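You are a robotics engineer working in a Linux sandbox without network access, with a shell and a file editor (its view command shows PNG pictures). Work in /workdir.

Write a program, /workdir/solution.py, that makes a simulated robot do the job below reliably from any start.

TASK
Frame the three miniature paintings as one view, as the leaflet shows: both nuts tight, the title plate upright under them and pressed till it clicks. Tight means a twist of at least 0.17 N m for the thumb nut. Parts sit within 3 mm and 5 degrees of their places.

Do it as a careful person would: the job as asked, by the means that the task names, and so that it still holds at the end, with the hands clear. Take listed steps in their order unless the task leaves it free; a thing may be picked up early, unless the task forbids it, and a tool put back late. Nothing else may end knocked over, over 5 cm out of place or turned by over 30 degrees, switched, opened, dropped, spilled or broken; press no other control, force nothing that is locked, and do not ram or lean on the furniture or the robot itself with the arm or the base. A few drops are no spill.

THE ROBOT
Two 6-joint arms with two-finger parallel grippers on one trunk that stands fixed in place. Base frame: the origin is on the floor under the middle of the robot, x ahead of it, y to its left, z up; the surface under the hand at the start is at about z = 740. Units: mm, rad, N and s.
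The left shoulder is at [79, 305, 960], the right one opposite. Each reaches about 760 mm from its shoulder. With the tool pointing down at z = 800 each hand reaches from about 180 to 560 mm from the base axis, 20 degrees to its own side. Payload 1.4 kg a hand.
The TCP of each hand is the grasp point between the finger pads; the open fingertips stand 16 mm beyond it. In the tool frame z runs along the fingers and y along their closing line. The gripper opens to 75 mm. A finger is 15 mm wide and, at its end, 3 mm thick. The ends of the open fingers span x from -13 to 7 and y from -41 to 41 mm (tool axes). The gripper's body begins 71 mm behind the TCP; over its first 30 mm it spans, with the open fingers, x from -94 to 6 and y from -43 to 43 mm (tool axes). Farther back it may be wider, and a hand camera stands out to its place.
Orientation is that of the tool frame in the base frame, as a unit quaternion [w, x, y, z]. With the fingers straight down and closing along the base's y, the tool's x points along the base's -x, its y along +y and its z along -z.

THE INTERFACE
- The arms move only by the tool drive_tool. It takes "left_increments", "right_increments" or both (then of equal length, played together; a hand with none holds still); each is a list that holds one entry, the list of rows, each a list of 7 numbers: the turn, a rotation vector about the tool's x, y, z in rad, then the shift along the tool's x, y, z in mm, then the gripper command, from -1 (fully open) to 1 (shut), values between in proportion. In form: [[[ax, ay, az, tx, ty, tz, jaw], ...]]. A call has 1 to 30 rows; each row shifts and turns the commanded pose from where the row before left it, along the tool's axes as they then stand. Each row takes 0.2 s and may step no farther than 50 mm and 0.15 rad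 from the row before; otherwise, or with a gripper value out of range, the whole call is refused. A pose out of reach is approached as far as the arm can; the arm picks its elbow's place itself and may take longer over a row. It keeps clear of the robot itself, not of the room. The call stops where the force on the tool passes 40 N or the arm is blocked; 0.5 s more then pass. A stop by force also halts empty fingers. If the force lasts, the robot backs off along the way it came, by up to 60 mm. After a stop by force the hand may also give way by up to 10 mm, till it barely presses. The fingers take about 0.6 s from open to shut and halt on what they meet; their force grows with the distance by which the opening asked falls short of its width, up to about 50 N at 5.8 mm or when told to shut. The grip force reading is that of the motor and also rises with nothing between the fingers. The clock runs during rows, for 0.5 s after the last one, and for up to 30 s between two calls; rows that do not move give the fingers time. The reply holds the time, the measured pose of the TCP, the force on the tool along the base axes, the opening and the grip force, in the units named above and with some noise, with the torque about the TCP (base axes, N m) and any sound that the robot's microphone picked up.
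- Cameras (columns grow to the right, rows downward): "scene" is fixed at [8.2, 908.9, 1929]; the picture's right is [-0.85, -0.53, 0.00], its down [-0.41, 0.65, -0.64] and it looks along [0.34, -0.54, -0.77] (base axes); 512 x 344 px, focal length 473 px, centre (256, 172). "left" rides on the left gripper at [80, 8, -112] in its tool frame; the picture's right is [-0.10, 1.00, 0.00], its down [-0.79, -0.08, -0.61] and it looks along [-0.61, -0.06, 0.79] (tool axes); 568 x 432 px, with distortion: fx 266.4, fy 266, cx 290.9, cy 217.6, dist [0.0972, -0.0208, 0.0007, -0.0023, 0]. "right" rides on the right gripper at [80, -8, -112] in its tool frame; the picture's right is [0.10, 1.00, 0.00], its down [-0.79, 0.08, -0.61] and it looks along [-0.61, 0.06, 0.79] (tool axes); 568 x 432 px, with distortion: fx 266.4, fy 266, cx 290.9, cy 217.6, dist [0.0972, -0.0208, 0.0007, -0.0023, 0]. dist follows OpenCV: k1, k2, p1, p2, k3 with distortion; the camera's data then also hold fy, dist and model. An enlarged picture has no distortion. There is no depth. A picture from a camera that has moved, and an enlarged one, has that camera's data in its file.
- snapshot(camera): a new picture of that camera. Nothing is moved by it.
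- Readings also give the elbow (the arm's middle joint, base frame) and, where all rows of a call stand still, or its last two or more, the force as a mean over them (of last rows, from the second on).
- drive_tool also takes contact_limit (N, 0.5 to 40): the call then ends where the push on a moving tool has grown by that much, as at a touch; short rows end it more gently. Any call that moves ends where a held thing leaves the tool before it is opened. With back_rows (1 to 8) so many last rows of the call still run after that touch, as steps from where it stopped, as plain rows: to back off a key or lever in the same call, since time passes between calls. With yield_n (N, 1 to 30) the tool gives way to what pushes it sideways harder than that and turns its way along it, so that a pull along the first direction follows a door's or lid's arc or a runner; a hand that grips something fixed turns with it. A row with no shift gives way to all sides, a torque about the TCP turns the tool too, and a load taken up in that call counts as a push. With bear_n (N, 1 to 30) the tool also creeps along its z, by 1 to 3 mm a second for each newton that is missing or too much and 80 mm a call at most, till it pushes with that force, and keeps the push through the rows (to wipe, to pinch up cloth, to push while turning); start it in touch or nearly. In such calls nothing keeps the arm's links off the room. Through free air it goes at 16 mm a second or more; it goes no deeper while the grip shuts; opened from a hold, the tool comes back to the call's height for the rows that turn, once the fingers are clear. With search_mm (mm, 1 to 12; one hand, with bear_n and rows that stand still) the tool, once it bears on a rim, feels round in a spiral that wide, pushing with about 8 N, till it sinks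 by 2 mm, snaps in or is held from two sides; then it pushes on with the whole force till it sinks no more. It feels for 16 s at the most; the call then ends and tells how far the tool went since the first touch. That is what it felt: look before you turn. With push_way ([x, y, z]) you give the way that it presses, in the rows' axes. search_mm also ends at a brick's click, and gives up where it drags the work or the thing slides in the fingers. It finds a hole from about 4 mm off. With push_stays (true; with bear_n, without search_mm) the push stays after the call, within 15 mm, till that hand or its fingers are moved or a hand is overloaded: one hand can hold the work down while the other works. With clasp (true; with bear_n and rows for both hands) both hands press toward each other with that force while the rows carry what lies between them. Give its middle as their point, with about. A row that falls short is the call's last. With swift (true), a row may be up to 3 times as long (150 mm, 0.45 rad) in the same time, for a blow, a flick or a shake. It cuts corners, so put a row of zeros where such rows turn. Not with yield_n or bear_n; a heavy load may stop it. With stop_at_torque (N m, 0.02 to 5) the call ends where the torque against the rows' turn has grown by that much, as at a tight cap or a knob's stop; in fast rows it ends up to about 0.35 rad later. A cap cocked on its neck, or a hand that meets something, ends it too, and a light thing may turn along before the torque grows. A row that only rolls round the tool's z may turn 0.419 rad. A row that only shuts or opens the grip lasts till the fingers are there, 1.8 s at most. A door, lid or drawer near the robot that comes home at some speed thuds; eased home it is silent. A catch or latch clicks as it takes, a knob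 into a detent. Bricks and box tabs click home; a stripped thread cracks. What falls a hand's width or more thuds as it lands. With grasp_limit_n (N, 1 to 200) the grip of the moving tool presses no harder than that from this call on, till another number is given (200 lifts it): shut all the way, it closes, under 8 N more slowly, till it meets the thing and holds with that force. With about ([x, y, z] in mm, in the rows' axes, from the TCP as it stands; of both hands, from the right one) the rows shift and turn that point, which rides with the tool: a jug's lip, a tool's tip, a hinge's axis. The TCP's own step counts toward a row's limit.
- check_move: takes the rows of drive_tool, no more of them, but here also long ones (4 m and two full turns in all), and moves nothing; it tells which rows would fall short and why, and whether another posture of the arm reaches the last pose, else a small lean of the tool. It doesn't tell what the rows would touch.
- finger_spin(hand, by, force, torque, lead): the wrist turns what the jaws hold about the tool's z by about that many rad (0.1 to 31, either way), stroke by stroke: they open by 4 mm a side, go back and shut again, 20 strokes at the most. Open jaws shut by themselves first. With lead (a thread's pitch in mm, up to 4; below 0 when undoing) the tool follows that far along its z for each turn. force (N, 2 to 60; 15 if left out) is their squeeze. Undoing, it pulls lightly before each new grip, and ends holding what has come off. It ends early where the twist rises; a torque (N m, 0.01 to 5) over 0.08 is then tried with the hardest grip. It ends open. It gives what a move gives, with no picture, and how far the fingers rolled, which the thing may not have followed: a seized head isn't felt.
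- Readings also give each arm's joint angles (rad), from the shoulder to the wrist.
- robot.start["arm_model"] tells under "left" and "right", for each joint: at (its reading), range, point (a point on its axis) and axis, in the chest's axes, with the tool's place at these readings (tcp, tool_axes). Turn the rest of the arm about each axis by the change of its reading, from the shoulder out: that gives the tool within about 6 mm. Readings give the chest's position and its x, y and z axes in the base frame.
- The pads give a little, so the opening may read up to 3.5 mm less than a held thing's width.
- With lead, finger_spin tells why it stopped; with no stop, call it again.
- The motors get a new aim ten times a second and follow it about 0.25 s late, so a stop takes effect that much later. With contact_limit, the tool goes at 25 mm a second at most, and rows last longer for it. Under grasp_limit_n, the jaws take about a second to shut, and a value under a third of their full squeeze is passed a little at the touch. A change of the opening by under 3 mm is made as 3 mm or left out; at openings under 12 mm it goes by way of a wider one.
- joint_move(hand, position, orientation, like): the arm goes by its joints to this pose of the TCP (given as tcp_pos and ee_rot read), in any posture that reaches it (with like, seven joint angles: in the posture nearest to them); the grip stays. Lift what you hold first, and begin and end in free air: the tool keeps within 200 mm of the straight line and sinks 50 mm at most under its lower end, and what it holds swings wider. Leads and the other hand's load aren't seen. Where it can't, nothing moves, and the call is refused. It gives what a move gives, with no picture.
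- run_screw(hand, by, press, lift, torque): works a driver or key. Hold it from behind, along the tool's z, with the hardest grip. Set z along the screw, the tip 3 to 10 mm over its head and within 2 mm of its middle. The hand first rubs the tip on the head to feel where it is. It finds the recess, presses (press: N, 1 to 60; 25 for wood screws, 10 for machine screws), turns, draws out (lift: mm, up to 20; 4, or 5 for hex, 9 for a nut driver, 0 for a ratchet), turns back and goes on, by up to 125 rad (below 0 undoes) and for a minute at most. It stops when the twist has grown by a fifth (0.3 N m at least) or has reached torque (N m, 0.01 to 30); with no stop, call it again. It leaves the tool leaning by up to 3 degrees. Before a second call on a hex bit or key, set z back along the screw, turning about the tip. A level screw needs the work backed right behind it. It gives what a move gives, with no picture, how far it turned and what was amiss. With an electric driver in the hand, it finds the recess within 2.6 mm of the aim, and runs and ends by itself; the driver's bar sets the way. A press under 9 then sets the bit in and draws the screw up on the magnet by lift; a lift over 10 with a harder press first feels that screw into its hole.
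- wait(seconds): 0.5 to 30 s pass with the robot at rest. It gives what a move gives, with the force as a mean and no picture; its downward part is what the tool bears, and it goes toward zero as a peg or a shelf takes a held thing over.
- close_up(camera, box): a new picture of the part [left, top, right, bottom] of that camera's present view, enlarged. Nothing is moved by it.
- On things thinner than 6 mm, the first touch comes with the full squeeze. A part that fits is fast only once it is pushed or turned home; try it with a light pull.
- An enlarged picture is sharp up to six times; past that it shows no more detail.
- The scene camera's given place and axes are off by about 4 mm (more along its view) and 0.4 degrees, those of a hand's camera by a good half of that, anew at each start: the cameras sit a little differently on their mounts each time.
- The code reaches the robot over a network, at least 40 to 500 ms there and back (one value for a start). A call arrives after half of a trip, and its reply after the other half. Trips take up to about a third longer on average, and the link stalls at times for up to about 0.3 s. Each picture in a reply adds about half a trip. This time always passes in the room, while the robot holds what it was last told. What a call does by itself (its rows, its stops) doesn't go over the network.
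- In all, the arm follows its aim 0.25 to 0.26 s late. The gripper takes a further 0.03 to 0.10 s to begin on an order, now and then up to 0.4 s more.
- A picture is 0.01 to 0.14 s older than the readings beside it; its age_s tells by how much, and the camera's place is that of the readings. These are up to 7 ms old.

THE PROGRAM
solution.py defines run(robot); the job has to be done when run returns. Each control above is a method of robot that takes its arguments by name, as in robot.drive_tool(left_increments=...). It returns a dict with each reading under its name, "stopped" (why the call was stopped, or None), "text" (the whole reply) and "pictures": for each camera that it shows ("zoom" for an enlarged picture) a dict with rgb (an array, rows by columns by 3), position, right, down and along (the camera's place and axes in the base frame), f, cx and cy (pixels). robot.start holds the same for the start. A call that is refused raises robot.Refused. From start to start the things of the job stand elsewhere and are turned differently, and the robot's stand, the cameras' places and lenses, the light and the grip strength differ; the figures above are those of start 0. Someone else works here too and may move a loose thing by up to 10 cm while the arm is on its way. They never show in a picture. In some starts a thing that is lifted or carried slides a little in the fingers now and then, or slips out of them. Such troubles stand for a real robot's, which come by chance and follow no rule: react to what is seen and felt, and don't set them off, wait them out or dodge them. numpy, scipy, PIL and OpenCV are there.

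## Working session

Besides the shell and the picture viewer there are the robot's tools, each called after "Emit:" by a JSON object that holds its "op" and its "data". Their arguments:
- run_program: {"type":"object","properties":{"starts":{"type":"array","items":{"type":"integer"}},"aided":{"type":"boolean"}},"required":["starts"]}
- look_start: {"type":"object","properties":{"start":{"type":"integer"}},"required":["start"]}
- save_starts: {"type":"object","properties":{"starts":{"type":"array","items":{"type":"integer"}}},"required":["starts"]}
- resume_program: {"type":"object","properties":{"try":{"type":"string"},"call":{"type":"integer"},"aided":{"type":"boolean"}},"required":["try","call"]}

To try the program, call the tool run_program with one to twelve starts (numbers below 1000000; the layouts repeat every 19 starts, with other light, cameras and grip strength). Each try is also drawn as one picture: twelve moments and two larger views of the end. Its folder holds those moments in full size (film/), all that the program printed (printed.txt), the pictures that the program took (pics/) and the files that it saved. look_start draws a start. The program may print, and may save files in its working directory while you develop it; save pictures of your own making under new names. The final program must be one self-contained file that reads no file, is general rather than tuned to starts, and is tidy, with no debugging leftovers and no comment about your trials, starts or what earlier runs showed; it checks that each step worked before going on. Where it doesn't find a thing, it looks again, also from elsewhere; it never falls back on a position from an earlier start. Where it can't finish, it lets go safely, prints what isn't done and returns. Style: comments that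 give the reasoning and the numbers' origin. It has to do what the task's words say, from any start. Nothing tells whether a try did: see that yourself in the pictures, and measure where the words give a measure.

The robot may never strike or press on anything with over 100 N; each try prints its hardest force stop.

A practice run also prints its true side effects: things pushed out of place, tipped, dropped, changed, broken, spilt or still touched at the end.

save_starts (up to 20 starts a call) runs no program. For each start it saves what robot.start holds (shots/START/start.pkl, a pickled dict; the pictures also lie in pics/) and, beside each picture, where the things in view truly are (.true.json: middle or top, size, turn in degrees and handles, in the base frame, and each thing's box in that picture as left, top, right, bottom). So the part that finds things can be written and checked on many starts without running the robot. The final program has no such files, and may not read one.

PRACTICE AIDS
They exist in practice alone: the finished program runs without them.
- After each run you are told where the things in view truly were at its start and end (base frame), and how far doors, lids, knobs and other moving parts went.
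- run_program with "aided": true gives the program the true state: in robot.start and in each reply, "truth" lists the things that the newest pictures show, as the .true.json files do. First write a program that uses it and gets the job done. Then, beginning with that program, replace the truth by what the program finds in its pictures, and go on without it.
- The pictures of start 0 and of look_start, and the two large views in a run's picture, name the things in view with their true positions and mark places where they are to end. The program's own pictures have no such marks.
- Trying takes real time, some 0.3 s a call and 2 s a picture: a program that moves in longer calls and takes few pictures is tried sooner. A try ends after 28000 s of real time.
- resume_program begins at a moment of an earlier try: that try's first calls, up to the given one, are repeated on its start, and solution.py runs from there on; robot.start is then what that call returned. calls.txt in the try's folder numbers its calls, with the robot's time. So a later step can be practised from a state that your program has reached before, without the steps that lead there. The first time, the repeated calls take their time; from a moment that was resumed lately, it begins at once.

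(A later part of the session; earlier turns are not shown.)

```bash
cd /workdir; cat src/e_arm.py; cat /tmp/f1.py; cat /tmp/f3.py
```

```text
# ---------------------------------------------------------------------------------------------
# An arm, with a model of how its readings differ from the truth. The world frame is the
# board's: its origin on the table under the board's middle, x to the right, y away from the robot.

TABLE_HEIGHT = 740.0
OFFSETS, SAG, FOOT, MOUNT = slice(0, 6), slice(6, 12), slice(12, 18), slice(18, 24)
# Expected size of the errors. The joints' zero points are off, most at the wrist; joints sag
# (rad per N m); the foot's place is free, as the board defines the frame; the camera sits off.
ERROR_MEAN = np.r_[np.zeros(6), np.array([0, 0.03, 0.03, 0.3, 0.55, 0]) * DEG, np.zeros(12)]
ERROR_SPREAD = np.r_[np.array([0.3, 0.8, 0.8, 3, 3, 3]) * DEG, np.array([1e-3, 0.06, 0.06, 0.25, 0.3, 1e-3]) * DEG,
                     50, 50, 25, 0.3 * DEG, 0.9 * DEG, 5 * DEG, 2.4, 2.4, 2.4, [0.25 * DEG] * 3]
UNEXPLAINED = np.diag([0.5] * 3 + [0.12 * DEG] * 3) ** 2  # what such a model leaves over, at the tool


class Arm:
    def __init__(self, robot, name):
        self.robot, self.name = robot, name
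        start = robot.start
        model = start['arm_model'][name]
        chest = np.array(start['chest position']).round()
        self.foot = shift(*(chest + np.r_[model['point'][0][:2], model['point'][1][2]]))
        self.outward = np.sign(self.foot[1, 3])
        self.heard_snap = False
        self.take(start)
        self.aim = self.foot @ forward(self.q)  # the commanded pose, from which the rows count
        self.jaw = 75.0
        self.bias = np.zeros(6)  # what the joints are told beyond their aim, against friction and sag
        self.load = None  # the thing in the fingers and the grasp, as last seen
        self.taken = None  # the grasp as it was at first: with the thing squared by the pads, and without
        self.table_green = None  # the table's hue in this arm's camera
        self.mount = inv(self.aim) @ View(start['pictures'][name]).pose
        self.forget()
        self.lens = self.view(start['pictures'][name])  # the plain view, with the open fingers masked
        self.parked = False

    # ----- readings and the error model

    def forget(self):
        self.stand = turn(2, np.pi / 2) @ shift(-500, 0, -TABLE_HEIGHT) @ self.foot  # until the board is found
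        self.errors = ERROR_MEAN.copy()
        self.prior_mean, self.prior_info = ERROR_MEAN.copy(), np.diag(ERROR_SPREAD ** -2)
        self.sightings = []

    def take(self, reply):
        a, s = reply[self.name + '_joint angles'], -self.outward
        self.q = np.array([s * a[0], a[1], a[3], a[4], s * (np.pi / 2 - a[5]), -s * a[6]])
        self.opening = reply[self.name + '_opening']
        self.reply = reply
        self.heard_snap |= bool(re.search('heard.*(snap|click)', reply.get('text', '')))

    def tool_at(self, q, errors=None):
        e = self.errors if errors is None else errors
        return self.stand @ twist(e[FOOT]) @ forward(q + e[OFFSETS] + e[SAG] * weight_torques(q))

    def camera_in_tool(self, errors=None):
        return twist((self.errors if errors is None else errors)[MOUNT]) @ self.mount

    @property
    def pose(self):
        return self.tool_at(self.q)

    @property
    def base(self):
        return self.stand @ twist(self.errors[FOOT])

    def joints(self, T):
        """The readings at which the tool is truly at T, or as near as the joints allow."""
        true = inverse(inv(self.base) @ T)[0]
        q = true - self.errors[OFFSETS] - self.errors[SAG] * weight_torques(true)
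        return np.clip(unlocked(q), JOINT_LOW, JOINT_HIGH)

    def room(self, T):
        """How far poses are from the arm's limits: mm of stretch, a degree of a joint counting as 2."""
        q, stretch = inverse(inv(self.base) @ T)
        margin = np.minimum(*[np.minimum(v - JOINT_LOW, JOINT_HIGH - v) for v in (q, q - self.errors[OFFSETS])])
        return np.minimum(stretch, 2 * margin.min(-1) / DEG)

    def learn(self, view, fit, pivot):
        """Takes in a fit of the board, which truly lies at the origin, and refits the model."""
        info = np.linalg.inv(np.linalg.inv(fit.info + 1e-4 * np.eye(6)) + UNEXPLAINED)
        self.sightings.append((view.q, inv(fit.pose) @ view.pose, inv(view.pose) @ pivot, np.linalg.cholesky(info)))
        q, cameras, pivots, roots = (np.array(v) for v in zip(*self.sightings))

        def misfit(e):
            off = untwist(inv(cameras @ pivots) @ self.tool_at(q, e) @ self.camera_in_tool(e) @ pivots)
            return np.einsum('nij,ni->nj', roots, off)

        for turn_number in range(4):
            r = misfit(self.errors)
            J = np.stack([misfit(self.errors + d) - r for d in np.diag(ERROR_SPREAD * 1e-4)], -1) / (ERROR_SPREAD * 1e-4)
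            # From the second round on, a sighting that disagrees with the rest counts for little.
            trust = 1 / (1 + (turn_number > 0) * (r * r).sum(1) / 30)
            self.errors = self.errors - np.linalg.solve(
                np.einsum('n,nia,nib->ab', trust, J, J) + self.prior_info,
                np.einsum('n,nia,ni->a', trust, J, r) + self.prior_info @ (self.errors - self.prior_mean))
        self.misfit = length(misfit(self.errors))

    def fit_fingers(self, view):
        """Measures how the camera sits on the gripper from where the open fingers show."""
        fingers, tool = Shape([Solid(h, 'finger') for h in finger_hulls(view.opening)[:4]]), self.tool_at(view.q)
        fits = [refine([view], fingers, tool, ERROR_SPREAD[MOUNT], start=guess, reaches=(10, 6, 4, 3))
                for guess in search(view, fingers, tool, planar(9, 0.5), keep=2, blur=3)]
        fit = max(fits, key=lambda f: f.score, default=Fit(tool))
        show_fit(fit, 'fingers')  #dev
        if fit.score < 0.25:
            return False
        self.errors[MOUNT] = self.prior_mean[MOUNT] = untwist(inv(fit.pose) @ tool)
        known = np.linalg.inv(fit.info + self.prior_info[MOUNT, MOUNT]) + np.diag([0.4] * 3 + [0] * 3) ** 2
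        self.prior_info[MOUNT, MOUNT] = np.linalg.inv(known)
        return True

    # ----- pictures

    def place(self, view):
        view.pose = self.tool_at(view.q) @ self.camera_in_tool()
        return view

    def view(self, picture, masked=True):
        view = View(picture, self)
        self.q = view.q = inverse(inv(self.foot) @ view.pose @ inv(self.mount))[0]
        view.opening = self.opening
        if masked:
            to_camera = inv(self.camera_in_tool())
            view.hide([apply(to_camera, h) for h in finger_hulls(self.opening) + [GRIPPER_BODY]], 2 + view.f / 90)
        note_view(view)  #dev
        return self.place(view)

    def snapshot(self):
        return self.view(self.robot.snapshot(camera=self.name)['pictures'][self.name])

    def close_up(self, points, most=4.0, masked=True):
        """An enlarged picture of the part of the view that holds these points."""
        size = np.array([self.lens.width, self.lens.height], float)
        uv = np.clip(self.lens.pixels(apply(inv(self.pose @ self.camera_in_tool()), points)), 0, size)
        half = size / 2 * np.clip(((np.ptp(uv, axis=0) + 24) / size).max(), 1 / most, 0.8)
        middle = np.clip((uv.min(0) + uv.max(0)) / 2, half, size - half)
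        reply = self.robot.close_up(camera=self.name, box=np.r_[middle - half, middle + half].tolist())
        return self.view(reply['pictures']['zoom'], masked)

    # ----- motion

    def send(self, aims, jaws=None, **options):
        """Drives through commanded poses, one to a row. Returns why it stopped early, or None."""
        jaws = np.full(len(aims), self.jaw) if jaws is None else jaws
        self.parked = False
        aims = np.concatenate([[self.aim], aims])
        steps = untwist(inv(aims[:-1]) @ aims[1:])
        size = np.maximum(length(steps[:, :3]) / 49, length(steps[:, 3:]) / 0.147)  # in a row's limits
        counts = (size / (3 if options.get('swift') else 1) + 1).astype(int)
        aims = np.concatenate([a @ twist(np.arange(1, n + 1)[:, None] / n * step) for a, step, n in zip(aims, steps, counts)])
        jaws = np.repeat(jaws, counts)
        for i in range(0, len(aims), 30):
            part = aims[i:i + 30]
            steps = untwist(inv(np.concatenate([[self.aim], part[:-1]])) @ part)
            rows = np.c_[steps[:, 3:], steps[:, :3], 1 - np.clip(jaws[i:i + 30], 0, 75) / 37.5]
            self.take(self.robot.drive_tool(**{self.name + '_increments': [rows.tolist()]}, **options))
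            self.aim, self.jaw = part[-1], jaws[i:i + 30][-1]
            note_call(self, rows, options)  #dev
            short = re.search(r'out of reach.*short by ([\d.]+) mm', self.reply['text'])
            trouble = self.reply['stopped'] or (short and float(short[1]) > 4 and short[0])
            if trouble:  # the next rows then count from where the arm got to
                self.aim, self.bias = self.foot @ forward(self.q), np.zeros(6)
                return trouble
        return None

    def follow(self, path, speed=40.0, jaw=None, rest=0, **options):
        """Drives through a list of joint readings, `speed` mm a row at most, easing in and out."""
        path = np.vstack([inverse(inv(self.foot) @ self.aim)[0], path])
        path = np.vstack([np.linspace(a, b, int(abs(b - a).max() / 0.03) + 1, endpoint=False)
                          for a, b in zip(path, path[1:])] + [path[-1]])
        poses = forward(path)
        steps = untwist(inv(poses[:-1]) @ poses[1:])
        # 350 mm to the radian keeps a row's turn under the limit of 0.15 rad at any speed used.
        way = np.r_[0, np.cumsum(np.maximum(length(steps[:, :3]), 350 * length(steps[:, 3:])) + 1e-9)]
        count = int(way[-1] / speed + 0.999) + 2 * (way[-1] > speed)
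        pace = np.minimum(np.minimum(np.arange(count) + 1, count - np.arange(count)), 3) if count else np.ones(1)
        marks = np.r_[np.cumsum(pace) / pace.sum() * way[-1], [way[-1]] * rest]
        aims = self.foot @ forward(unlocked(np.stack([np.interp(marks, way, v) for v in path.T], -1)))
        return self.send(aims, None if jaw is None else np.full(len(aims), float(jaw)), **options)

    @property
    def target(self):
        """The true pose that the arm was last sent to."""
        return self.tool_at(inverse(inv(self.foot) @ self.aim)[0] - self.bias)

    def within_reach(self, T):
        """Poses that are too far out, drawn in toward the arm's foot."""
        for _ in range(2):
            short = np.maximum(3 - inverse(inv(self.base) @ T)[1], 0)
            way = unit((self.base[:3, 3] - T[..., :3, 3]) * [1, 1, 0]) * short[..., None]
            T = shift(way[..., 0], way[..., 1]) @ T
        return T

    def glide(self, *poses, speed=12.0, **options):
        """Moves in straight lines through true poses."""
        path = [a @ twist(np.linspace(0, 1, 9)[1:, None] * untwist(inv(a) @ b)) for a, b in zip((self.target,) + poses, poses)]
        return self.follow(self.joints(np.concatenate(path)) + self.bias, speed, **options)

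    def steer(self, poses, **options):
        """Drives through true poses, one to a row."""
        return self.send(self.foot @ forward(unlocked(self.joints(poses.reshape(-1, 4, 4)) + self.bias)), **options)

    def miss(self, T, points):
        """How far points of the tool are from where they are at T: the most sideways, and each in height."""
        off = apply(self.pose, points) - apply(T, points)
        return length(off[:, :2]).max(), off[:, 2]

    def height(self, T):
        """How much higher the pads are than at T."""
        return self.miss(T, [PAD[:3, 3]])[1][0]

    def miss_by(self, change):
        return length((forward(self.q + change) - forward(self.q))[:3, 3])

    def arrive(self, T, within, points=((0, 0, 10),), tries=4):
        """Comes down to T until these points of the tool are within so much, sideways and in height.
        Joints stick and then jump, so small nudges do not work. Coming down anew each time, they
        trail alike each time, and a further descent has none of them to turn round."""
        aside = 0
        for attempt in range(tries):
            if self.glide(shift(z=25 if aside > 8 else 10) @ T, T, speed=5):  # that far off, it is caught on something
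                return False
            aside, up = self.miss(T, points)
            say('arrive', (apply(self.pose, points) - apply(T, points)).mean(0), '%.1f' % aside)  #dev
            if aside < within[0] and abs(up.mean()) < within[1]:
                return True
            if attempt + 1 < tries:
                self.bias = self.bias + (0.7 if attempt else 1) * (self.joints(T) - self.q)
                self.bias /= max(abs(self.bias).max() / (6 * DEG), self.miss_by(self.bias) / 14, 1)  # in case it is blocked
        return False

    def push(self, T, force, point=(0, 0, 10), sway=0.0):
        """Pushes straight down with a point of a tool that is held up at T. Merely aiming lower
        would push outward, too, by half as much and more, and that jams.
        With a sway (mm) the hand circles and turns to and fro meanwhile, to feel for an opening.
        The soft arm drags a part along only while it presses lightly, so the push grows from nothing."""
        q = self.joints(T)
        lean = force_torques(q, point, self.base[:3, :3].T @ -UP * force) / STIFFNESS
        path = [q + lean / 2]
        if sway:
            angle, pads = np.arange(26) * 2 * np.pi / 7, shift(*apply(T, point))
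            to_and_fro = pads @ turn(2, sway / 200 * np.sin(1.4 * angle)) @ inv(pads)
            circle = shift(sway * np.cos(angle), sway * np.sin(angle)) @ to_and_fro @ T
            path = self.joints(circle) + np.linspace(0, 1, len(angle))[:, None] * lean
        return self.send(self.foot @ forward(unlocked(np.vstack([path, q + lean, q + lean]) + self.bias)))

    def relax(self):
        """Stops pushing, so that the hand stays where it is when it lets go."""
        self.follow([self.q + self.bias / 2])

    def grip(self, opening, **options):
        """Opens or shuts the fingers; a row that does only this lasts until they are there."""
        self.send(self.aim[None], np.array([float(opening)]), **options)
import sys; sys.path.insert(0,'/workdir/dev')
from lib import *
import lib
D=pickle.load(open('/tmp/fingers.pkl','rb'))
def load(key):
    st,rec=D[key]; a=Arm(FakeRobot(st),key[1]); v=review({key[1]:a},rec,masked=False); return a,v
if __name__=='__main__':
    ims=[]
    for key in [(1007,'right'),(1007,'left'),(208,'right'),(203,'left')]:
        a,v=load(key); print(key,a.mount[:3,3],v.f,v.opening)
        ims.append(cv2.resize(np.asarray(v.picture['rgb'])[...,::-1],None,fx=1.4,fy=1.4,interpolation=cv2.INTER_CUBIC))
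    tile(ims,2)
    M=np.array([load(k)[0].mount[:3,3]*[1,1 if k[1]=='left' else -1,1] for k in D]); print(M.mean(0),M.std(0))
import sys; sys.path.insert(0,'/tmp')
from f1 import *
SEEN=FINGER[:2]+[(-11,-34.5,7,2.1,7.9),(-40,-61.5,7,4.2,20)]
def hulls(opening,F): return [np.array([(x, side * (opening / 2 + y), z) for z, back, front, inner, outer in F[k:k + 2] for x in (back, front) for y in (inner, outer)]) for k in range(len(F) - 1) for side in (-1, 1)]
def shape(mode,opening):
    if mode=='old': return Shape([Solid(h,'finger') for h in finger_hulls(opening)[:4]])
    s=Shape([Solid(h,'finger') for h in hulls(opening,SEEN)])
    x,y,z=s.edges[:,:2].T
    keep=(z[0]!=z[1])
    if mode=='noridge': keep&=~((x>6)&(abs(y)<opening/2+4.5)).all(0)
    s.edges=s.edges[keep|(z.min(0)>0)]
    return s
def fit(mode,a,v,keep=2):
    s=shape(mode,v.opening); tool=a.tool_at(v.q)
    fits=[refine([v],s,tool,ERROR_SPREAD[MOUNT],start=g,reaches=(10,6,4,3)) for g in search(v,s,tool,planar(9,0.5),keep=keep,blur=3)]
    f=max(fits,key=lambda f:f.score,default=Fit(tool)); f.mount=untwist(inv(f.pose)@tool)
    # where the fit puts the fingertips, seen from the camera
    f.tip=apply(inv(tool)@f.pose,(0,0,16))-[0,0,16]; return f
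if __name__=='__main__':
    R={m:[] for m in('old','ridge','noridge')}
    for key in D:
        a,v=load(key)
        for m in R:
            f=fit(m,a,v); R[m].append(np.r_[f.mount[:3],f.tip,f.score])
    pickle.dump(R,open('/tmp/R.pkl','wb'))
    R={m:np.array(v) for m,v in R.items()}
    for m,r in R.items(): print(m,'mean',r[:,:3].mean(0),'std',r[:,:3].std(0),'score',np.percentile(r[:,6],[0,2,10,50]))
    for m in 'old','ridge':
        d=R[m][:,3:6]-R['noridge'][:,3:6]; print(m,'- noridge: median',np.median(d,0),'std',d.std(0),'n>2',(length(d)>2).sum(),'n>1',(length(d)>1).sum())
    for k,o,n in zip(D,R['old'],R['noridge']):
        if k[1]=='right' and k[0] in(1007,135,213,243,113,208,203,217,132,230,207,211): print(k,o[3:],n[3:])
```

```bash
cd /workdir; cat src/d_shapes.py; grep -n "finger_hulls\|FINGER" src/*.py; sed -n 1,140p src/j_job.py
```

```text
# ---------------------------------------------------------------------------------------------
# The things, as measured in close pictures. Each has its origin in the middle of its underside.

# The board's x runs from the left painting to the right one, its y from the title to the sky.
BOARD_TOP, SEAT = 14.0, 14.8  # the board's edge, and the level at which parts lie on it
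STUD_X, STUD_TOP, DOWEL_Y, DOWEL_TOP = 140.0, 47.6, 54.0, 37.0
BLOCK_X, BLOCK_TOP = 76.0, 22.3


def board_shape():
    solids = [box(0, 0, (341.7, 169.9), 0, 5.7, 'wood', 0.5), box(0, 0, (302, 130), 5.7, BOARD_TOP, 'card')]
    solids += [box(k * BLOCK_X, 0, (49.2, 29.2), BOARD_TOP, BLOCK_TOP, 'wood', 1.5) for k in (-1, 0, 1)]
    for i in (-1, 1):
        solids.append(peg(i * STUD_X, 0, (5.4, 5.4, 3.4), (BOARD_TOP, STUD_TOP - 2, STUD_TOP), 'brass'))
        for j in (-1, 1):
            solids += [peg(i * STUD_X, j * DOWEL_Y, (7.6, 7.6, 5.4), (BOARD_TOP, DOWEL_TOP - 2.5, DOWEL_TOP), 'wood'),
                       box(i * 159.3, j * 58.2, (15.6, 46), 5.7, 12.3, 'wood', 0.5),
                       box(i * 136.3, j * 73.3, (30, 15.6), 5.7, 12.3, 'wood', 0.5),
                       peg(i * 159, j * 73, 6, (12.3, 12.8), 'steel')]
    return Shape(solids, [block((-171, -85, 0), (171, 85, BOARD_TOP))] +
                 [block(s.points.min(0), s.points.max(0)) for s in solids if s.points[:, 2].max() > BOARD_TOP])


BOARD = board_shape()

RAIL_WIDTH, RAIL_HEIGHT, LAP = 22.0, 20.0, 10.0


def hole(x, width, *levels):
    """The mouths of a hole: in a top face at the first level, and in an underside at the second."""
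    return [peg(x, 0, width, (z - 0.5 * k, z + 0.05 * k), 'hole') for z, k in zip(levels, (1, -1))]


def long_rail(marked):
    solids = [box(0, 0, (302, RAIL_WIDTH), 0, LAP, 'rail'), box(0, 0, (258, RAIL_WIDTH), LAP, RAIL_HEIGHT, 'rail')]
    solids += hole(-STUD_X, 9, LAP, 0) + hole(STUD_X, 9, LAP, 0)
    if marked:
        solids += [box(0, 0, (24, 15), 19.5, RAIL_HEIGHT + 0.1, 'white')] + hole(-17, 5, RAIL_HEIGHT) + hole(17, 5, RAIL_HEIGHT)
    return Shape(solids)


PLAIN_RAIL, MARKED_RAIL = long_rail(False), long_rail(True)
SHORT_RAIL = Shape([box(0, 0, (130, RAIL_WIDTH), LAP, RAIL_HEIGHT, 'rail'), box(0, 0, (86, RAIL_WIDTH), 0, LAP, 'rail')] +
                   hole(0, 6.8, RAIL_HEIGHT, 0) + hole(-DOWEL_Y, 9, RAIL_HEIGHT, LAP) + hole(DOWEL_Y, 9, RAIL_HEIGHT, LAP))
# The green painting's sky has the table's hue, so only brightness marks its edges.
PAINTINGS = {paint: Shape([box(0, 0, (70, 50), 0, 16, paint)] + [box(0, 18, (70, 14), 15.9, 16.05, 'sky')] * (paint == 'green'))
             for paint in ('yellow', 'blue', 'green')}
NUT = Shape([peg(0, 0, (21.9, 23, 23, 21.8), (4, 5.3, 12.2, 13.95), 'brass', 24), peg(0, 0, 14, (0.04, 4), 'brass', 24)] +
            [peg(0, 0, width, levels, 'mirror', 24) for width, levels in ((21.8, (13, 14)), (21.8, (3.95, 5)), (13.9, (0, 1)))] +
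            hole(0, 6.7, 14, 0))
THREAD, PITCH = 6.0, 1.0  # a nut drops onto its stud until it is this far from the rail
# The plate shares its rest's frame, so that its pins end 10 mm over its origin.
REST_FOOT = 4.3
REST = Shape([box(0, 0, (70, 40), 0, REST_FOOT, 'wood', 0.5), box(0, 0, (54, 10.8), REST_FOOT, 16, 'wood', 0.5)])
PLATE = Shape([box(0, 0, (47.9, 14.8), 16, 20, 'brass')] + [peg(x, 0, 4, (10, 16), 'brass') for x in (-17, 17)])
PLATE_ON_REST = Shape(REST.solids + PLATE.solids[:1])

# What the faces show, as on the leaflet, in a few brush strokes: colour, width, x and y of both ends.
# Each comes with half the size of the face's plain middle, and with its ground colour.
WHITE, RED, LEAVES, BARK, INK = (175, 170, 170), (140, 45, 35), (25, 65, 35), (65, 50, 30), (70, 65, 55)
MOTIFS = dict(
    # A pale sky, the sun, a house, its roof, a corner of the sea.
    yellow=((33, 23), (165, 130, 20), [((155, 150, 85), 30, -35, 20.5, 35, 19), (WHITE, 11, -16.5, 14.5, -16.5, 14.5),
                                       (WHITE, 9, 4, -1, 11, -1), (RED, 4, 3, 5, 13, 5), (RED, 5, 8, 6.5, 8, 6.5),
                                       ((40, 90, 180), 5, 32, 2, 35, -2)]),
    # The sky, a boat's sails and hull, the two shores.
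    blue=((33, 23), (30, 70, 150), [((100, 140, 185), 30, -45, 19, 45, 19), (WHITE, 4, -4, -6, -2.5, 9),
                                    (WHITE, 5, 3, -6, -1.5, 4), (RED, 4, -5, -11, 5, -11),
                                    ((165, 150, 30), 8, -37, -9, -29, -25), ((30, 100, 40), 8, 38, -6, 27, -25)]),
    # The sky and three trees.
    green=((33, 23), (35, 110, 45), [((115, 160, 125), 30, -45, 19, 45, 19), (LEAVES, 20, -17.5, 7, -17.5, 7),
                                     (LEAVES, 18, 1.5, 9, 1.5, 9), (LEAVES, 26, 20, 5, 20, 5), (BARK, 3, -17.5, -4, -17.5, -9),
                                     (BARK, 2, 1.5, -1, 1.5, -5), (BARK, 3, 20.5, -9, 20.5, -16)]),
    # The thick strokes of THE BAY.
    plate=((20, 5), (160, 130, 35), [(INK, 1, *ends) for ends in (
        (-15.2, -2.5, -15.2, 2.5), (-17, 2.5, -13.4, 2.5), (-11, -2.5, -11, 2.5), (-7.2, -2.5, -7.2, 2.5),
        (-4.5, -2.5, -4.5, 2.5), (2.8, -2.5, 2.8, 2.5), (5.6, 2, 6, -2), (10, 2.2, 12, -2.5), (13.3, 2.5, 15, -0.3),
        (15, -0.3, 15, -2.5))]))

# The leaflet stands like a tent; its origin is in the middle of its front foot.
LEAFLET = Shape([Solid([(i * 211.5, y, z) for i in (-1, 1) for y, z in ((0, 0), (0, 2), (149, 262), (200, 0))], 'card')],
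                [(turn(0, -30 * DEG) @ shift(0, 85, 151), np.array([215, 88, 154]))])
# The room over the frame's inside. What falls there may end in the narrow gaps round the paintings.
WELL = Shape([box(0, 0, (258, 86), 0, 400, 'card')])
# The shelf that carries the arms, in the base frame, with the room around it that the robot keeps free.
SHELF = Shape([box(-22, 0, (420, 900), 822, 925, 'steel')] + [box(59, y, (130, 130), 905, 1010, 'steel') for y in (-305, 305)])

# A finger's sections from its tip back, in the tool's frame: z, x from, x to, y from, y to
# (y from the pad's face outward).
FINGER = [(16, -4.7, 7.2, 0, 2.85), (-6, -29.9, 7, 1.75, 6.9), (-45, -66.1, 7, 4.6, 33.2), (-64, -92, 7, 4.6, 33.2)]


def finger_hulls(opening):
    """Three hulls for each finger, the two tips first."""
    return [np.array([(x, side * (opening / 2 + y), z) for z, back, front, inner, outer in FINGER[k:k + 2]
                      for x in (back, front) for y in (inner, outer)])
            for k in range(len(FINGER) - 1) for side in (-1, 1)]


PAD = shift(1, 0, 10)  # the middle of the pads' ends, which do the gripping
GRIPPER_BODY = np.array(list(itertools.product((-94, 7), (-66, 66), (-59, -112))), float)
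src/d_shapes.py:90:FINGER = [(16, -4.7, 7.2, 0, 2.85), (-6, -29.9, 7, 1.75, 6.9), (-45, -66.1, 7, 4.6, 33.2), (-64, -92, 7, 4.6, 33.2)]
src/d_shapes.py:93:def finger_hulls(opening):
src/d_shapes.py:95:    return [np.array([(x, side * (opening / 2 + y), z) for z, back, front, inner, outer in FINGER[k:k + 2]
src/d_shapes.py:97:            for k in range(len(FINGER) - 1) for side in (-1, 1)]
src/e_arm.py:100:        fingers, tool = Shape([Solid(h, 'finger') for h in finger_hulls(view.opening)[:4]]), self.tool_at(view.q)
src/e_arm.py:124:            view.hide([apply(to_camera, h) for h in finger_hulls(self.opening) + [GRIPPER_BODY]], 2 + view.f / 90)
src/h_plan.py:6:    table, points = np.array(FINGER[::-1], float), []
src/h_plan.py:71:    tips = [(x, side * (grip.open / 2 + FINGER[0][4]), 16) for x in FINGER[0][1:3] for side in (-1, 1)]
src/h_plan.py:94:    tips = apply(G, [(x, 0, 16) for x in FINGER[0][1:3]])[..., 2].min(1)
src/h_plan.py:255:    edges = np.array([[(row[k], sign * row[4], row[0]) for k in (1, 2) for sign in (-1, 1)] for row in FINGER[:2]])
src/i_bench.py:114:            if not arm.fit_fingers(arm.close_up(apply(arm.pose, np.concatenate(finger_hulls(75)[::3])), masked=False)):
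src/j_job.py:294:        below = 16 - apply(grasp, np.concatenate(finger_hulls(arm.opening)[:2]))[:, 2].min()
src/j_job.py:550:        tips = np.array([(x, 0, 16) for x in FINGER[0][1:3]])
# ---------------------------------------------------------------------------------------------
# The job.

CARRY = STUD_TOP + 14  # the height of a load's underside on its way: over the studs, and no more
IN_HAND = np.array([3, 3, 0.8, 0.02, 0.03, 0.12])  # how far a load may be off in the pads' plane, across it, and in turn
# The twist to be read on a tight nut: 0.17 N m is asked, friction reads as 0.1, and the reading scatters by 0.06.
TIGHT = 0.4


class Job(Bench):

    # ----- moving a thing over the table

    def approach(self, arm, thing, grasp, opening):
        """Hovers over a thing and takes its pose anew. False if it does not lie as was thought."""
        lowest = apply(thing.pose @ grasp, hand_points(opening)[0])[:, 2].min()
        height = apply(thing.pose, thing.shape.corners)[:, 2].max() + 22 - lowest
        thing.failures.append((arm, thing.pose @ grasp))  # until the hand has got there
        self.travel(arm, arm.within_reach(shift(z=height) @ thing.pose @ grasp), opening)
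        fit, view = self.look(arm, thing, 9)
        fresh, thing.just_found = thing.just_found, False
        if fit.score > 0.2 or not fresh:  # else this is a poor place to look from
            thing.failures.pop()
        # Not all of a long rail is in view, so one that has been moved at all may have been moved far.
        moved = thing.grip is LONG_GRIP and length(((fit.pose - thing.pose) @ grasp @ PAD)[:2, 3]) > 5
        if fit.score <= (0.2 if fresh else 0.3) or (moved and not fresh):
            self.seek(thing, thing.pose[:3, 3])
            return False
        inverted = uprightness([view], thing, fit.pose) < -0.1
        thing.pose = fit.pose @ HALF_TURN if inverted else fit.pose
        return not inverted

    def drag(self, thing, move):
        arm, way = move.arm, (move.to - thing.pose)[:3, 3]
        say('DRAG', thing.name, arm.name, '%.1f' % move.cost, way)  #dev
        if not self.approach(arm, thing, move.grasp, 0):
            return
        hook = thing.pose @ move.grasp
        arm.arrive(shift(z=14) @ hook, (2, 4), tries=3)
        # The arm gives 6 mm to the newton out there. A shallow hook needs 3 N to hold, a deep one less.
        depth = apply(thing.pose, thing.shape.high)[2] - apply(hook, hand_points(0)[0])[:, 2].min()
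        hook = shift(z=-np.clip(26 - 1.5 * depth, 10, 22)) @ hook
        arm.glide(hook, shift(*(way + 8 * unit(way))) @ hook, speed=8)
        arm.glide(shift(z=70) @ arm.target, speed=25)
        self.seek(thing, thing.pose[:3, 3] + way)

    @staticmethod
    def holds(arm):
        """The pads give, so the opening reads up to 3.5 mm less than the width.
        A rail is 2 mm narrower on its side, and 8 mm wider over its corners."""
        return arm.load is not None and arm.jaw < 1 and -6 < arm.opening - arm.load[0].grip.width < 8

    def check_hold(self, arm):
        if not self.holds(arm):
            raise Setback('the %s slipped out' % arm.load[0].name)

    @staticmethod
    def feel_rest(arm, pose):
        """Sets the open fingertips on the foot of the plate's rest. Returns how much higher that is than was thought:
        so far from the board, sight and readings may be off by the plate's whole thickness."""
        foot = shift(z=REST_FOOT - PLATE_GRIP.floor) @ pose
        arm.glide(shift(z=-5) @ foot, speed=4)
        say('foot glide', apply(arm.pose, PAD[:3, 3]) - apply(foot, PAD[:3, 3]), force(arm))  #dev
        arm.push(shift(z=arm.height(foot)) @ foot, 1.5)
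        say('foot push', apply(arm.pose, PAD[:3, 3]) - apply(foot, PAD[:3, 3]), force(arm))  #dev
        rise = arm.height(foot)
        arm.relax()
        return rise if rise < 7 else 0  # else a finger stands on the plate

    def pick(self, thing, move):
        """Takes a thing up. False if it does not lie as was thought."""
        arm = move.arm
        if not self.approach(arm, thing, move.grasp, thing.grip.open):
            return False
        pose = shift(z=-0.7 * min(thing.misses, 3)) @ thing.pose @ move.grasp
        square = squared(thing, move.grasp)
        arm.arrive(shift(*thing.shape.high[2] * way_up(thing.pose @ square)) @ pose, (1.8, 2), tries=3)
        if thing.shape is PLATE_ON_REST:
            rise = shift(z=self.feel_rest(arm, thing.pose @ move.grasp))
            thing.pose, pose = rise @ thing.pose, rise @ pose
        else:
            arm.glide(pose, speed=6)
        aside, up = arm.miss(pose, [PAD[:3, 3]])
        height = 1.0 if thing.grip in PLATE_GRIPS else 1.6  # the plate is but 4 mm thick
        if abs(up[0]) > height or aside > 3:
            arm.arrive(pose, (2.5, height))
        arm.grip(0, grasp_limit_n=200)
        # The fingers centre the thing and square it; along and up, it sits as the hand came to rest.
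        off = apply(inv(thing.pose) @ arm.pose @ PAD, (0, 0, 0)) - apply(move.grasp @ PAD, (0, 0, 0))
        slanted = shift(*(off - square[:3, 1] * (off @ square[:3, 1]))) @ move.grasp
        arm.taken = squared(thing, slanted), slanted
        arm.load = thing, arm.taken[0]
        say('gripped', thing.name, arm.opening, off)  #dev
        if not self.holds(arm):
            arm.load = None
            thing.misses += 1
            thing.failures.append((arm, pose))
            if thing.misses % 2 == 0:  # it may not lie as it seems; the plate may have been knocked off its rest
                if thing.shape is PLATE_ON_REST and thing.misses > 2:
                    thing.shape, self.rest = PLATE, thing.pose
                thing.pose, thing.last_seen = None, thing.pose[:3, 3]
            raise Setback('the fingers missed the %s' % thing.name)
        thing.misses = 0
        if thing.shape is PLATE_ON_REST:
            thing.shape, self.rest = PLATE, thing.pose
        under = apply(thing.pose, thing.shape.points)[:, 2].min()
        arm.glide(shift(z=25) @ pose, arm.within_reach(shift(z=max(CARRY - under, 30)) @ pose), speed=20)
        self.check_hold(arm)
        self.inspect(arm)
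        return True

    def carry(self, arm, pose):
        thing, grasp = arm.load
        thing.failures.append((arm, pose @ grasp))  # until the hand has got there
        self.travel(arm, arm.within_reach(pose @ grasp))
        thing.failures.pop()
        self.check_hold(arm)

    def release(self, arm, rise):
        thing, grasp = arm.load
        thing.pose, arm.load = arm.pose @ inv(grasp), None
        if abs(arm.pose[2, 1]) > 0.5:  # the hand lies on its side, and draws its lower finger out from under the thing
            arm.grip(arm.opening + 8)
            arm.glide(shift(*30 * way_up(arm.pose)) @ arm.pose, speed=5)
        else:
            arm.grip(thing.grip.open)
        arm.glide(shift(z=20) @ arm.pose, arm.within_reach(shift(z=rise) @ arm.pose), speed=15)

    def set_down(self, arm, pose):
        """Sets the load on the table. One that is left to fall over has to be looked at anew."""
        thing, grasp = arm.load
        self.carry(arm, shift(z=45) @ pose)
        arm.arrive(shift(z=10) @ pose @ grasp, (3, 3), tries=2)
        arm.glide(shift(z=-4) @ pose @ grasp, speed=5)
        arm.relax()
        self.check_hold(arm)
        self.release(arm, 45)
        thing.last_seen = thing.pose[:3, 3]
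        steady = abs(tilt(pose) - thing.grip.lays[0] * DEG) < DEG
        settled = shift(z=pose[2, 3] - thing.pose[2, 3]) @ level_frame(thing.pose) @ inv(level_frame(pose)) @ pose
```

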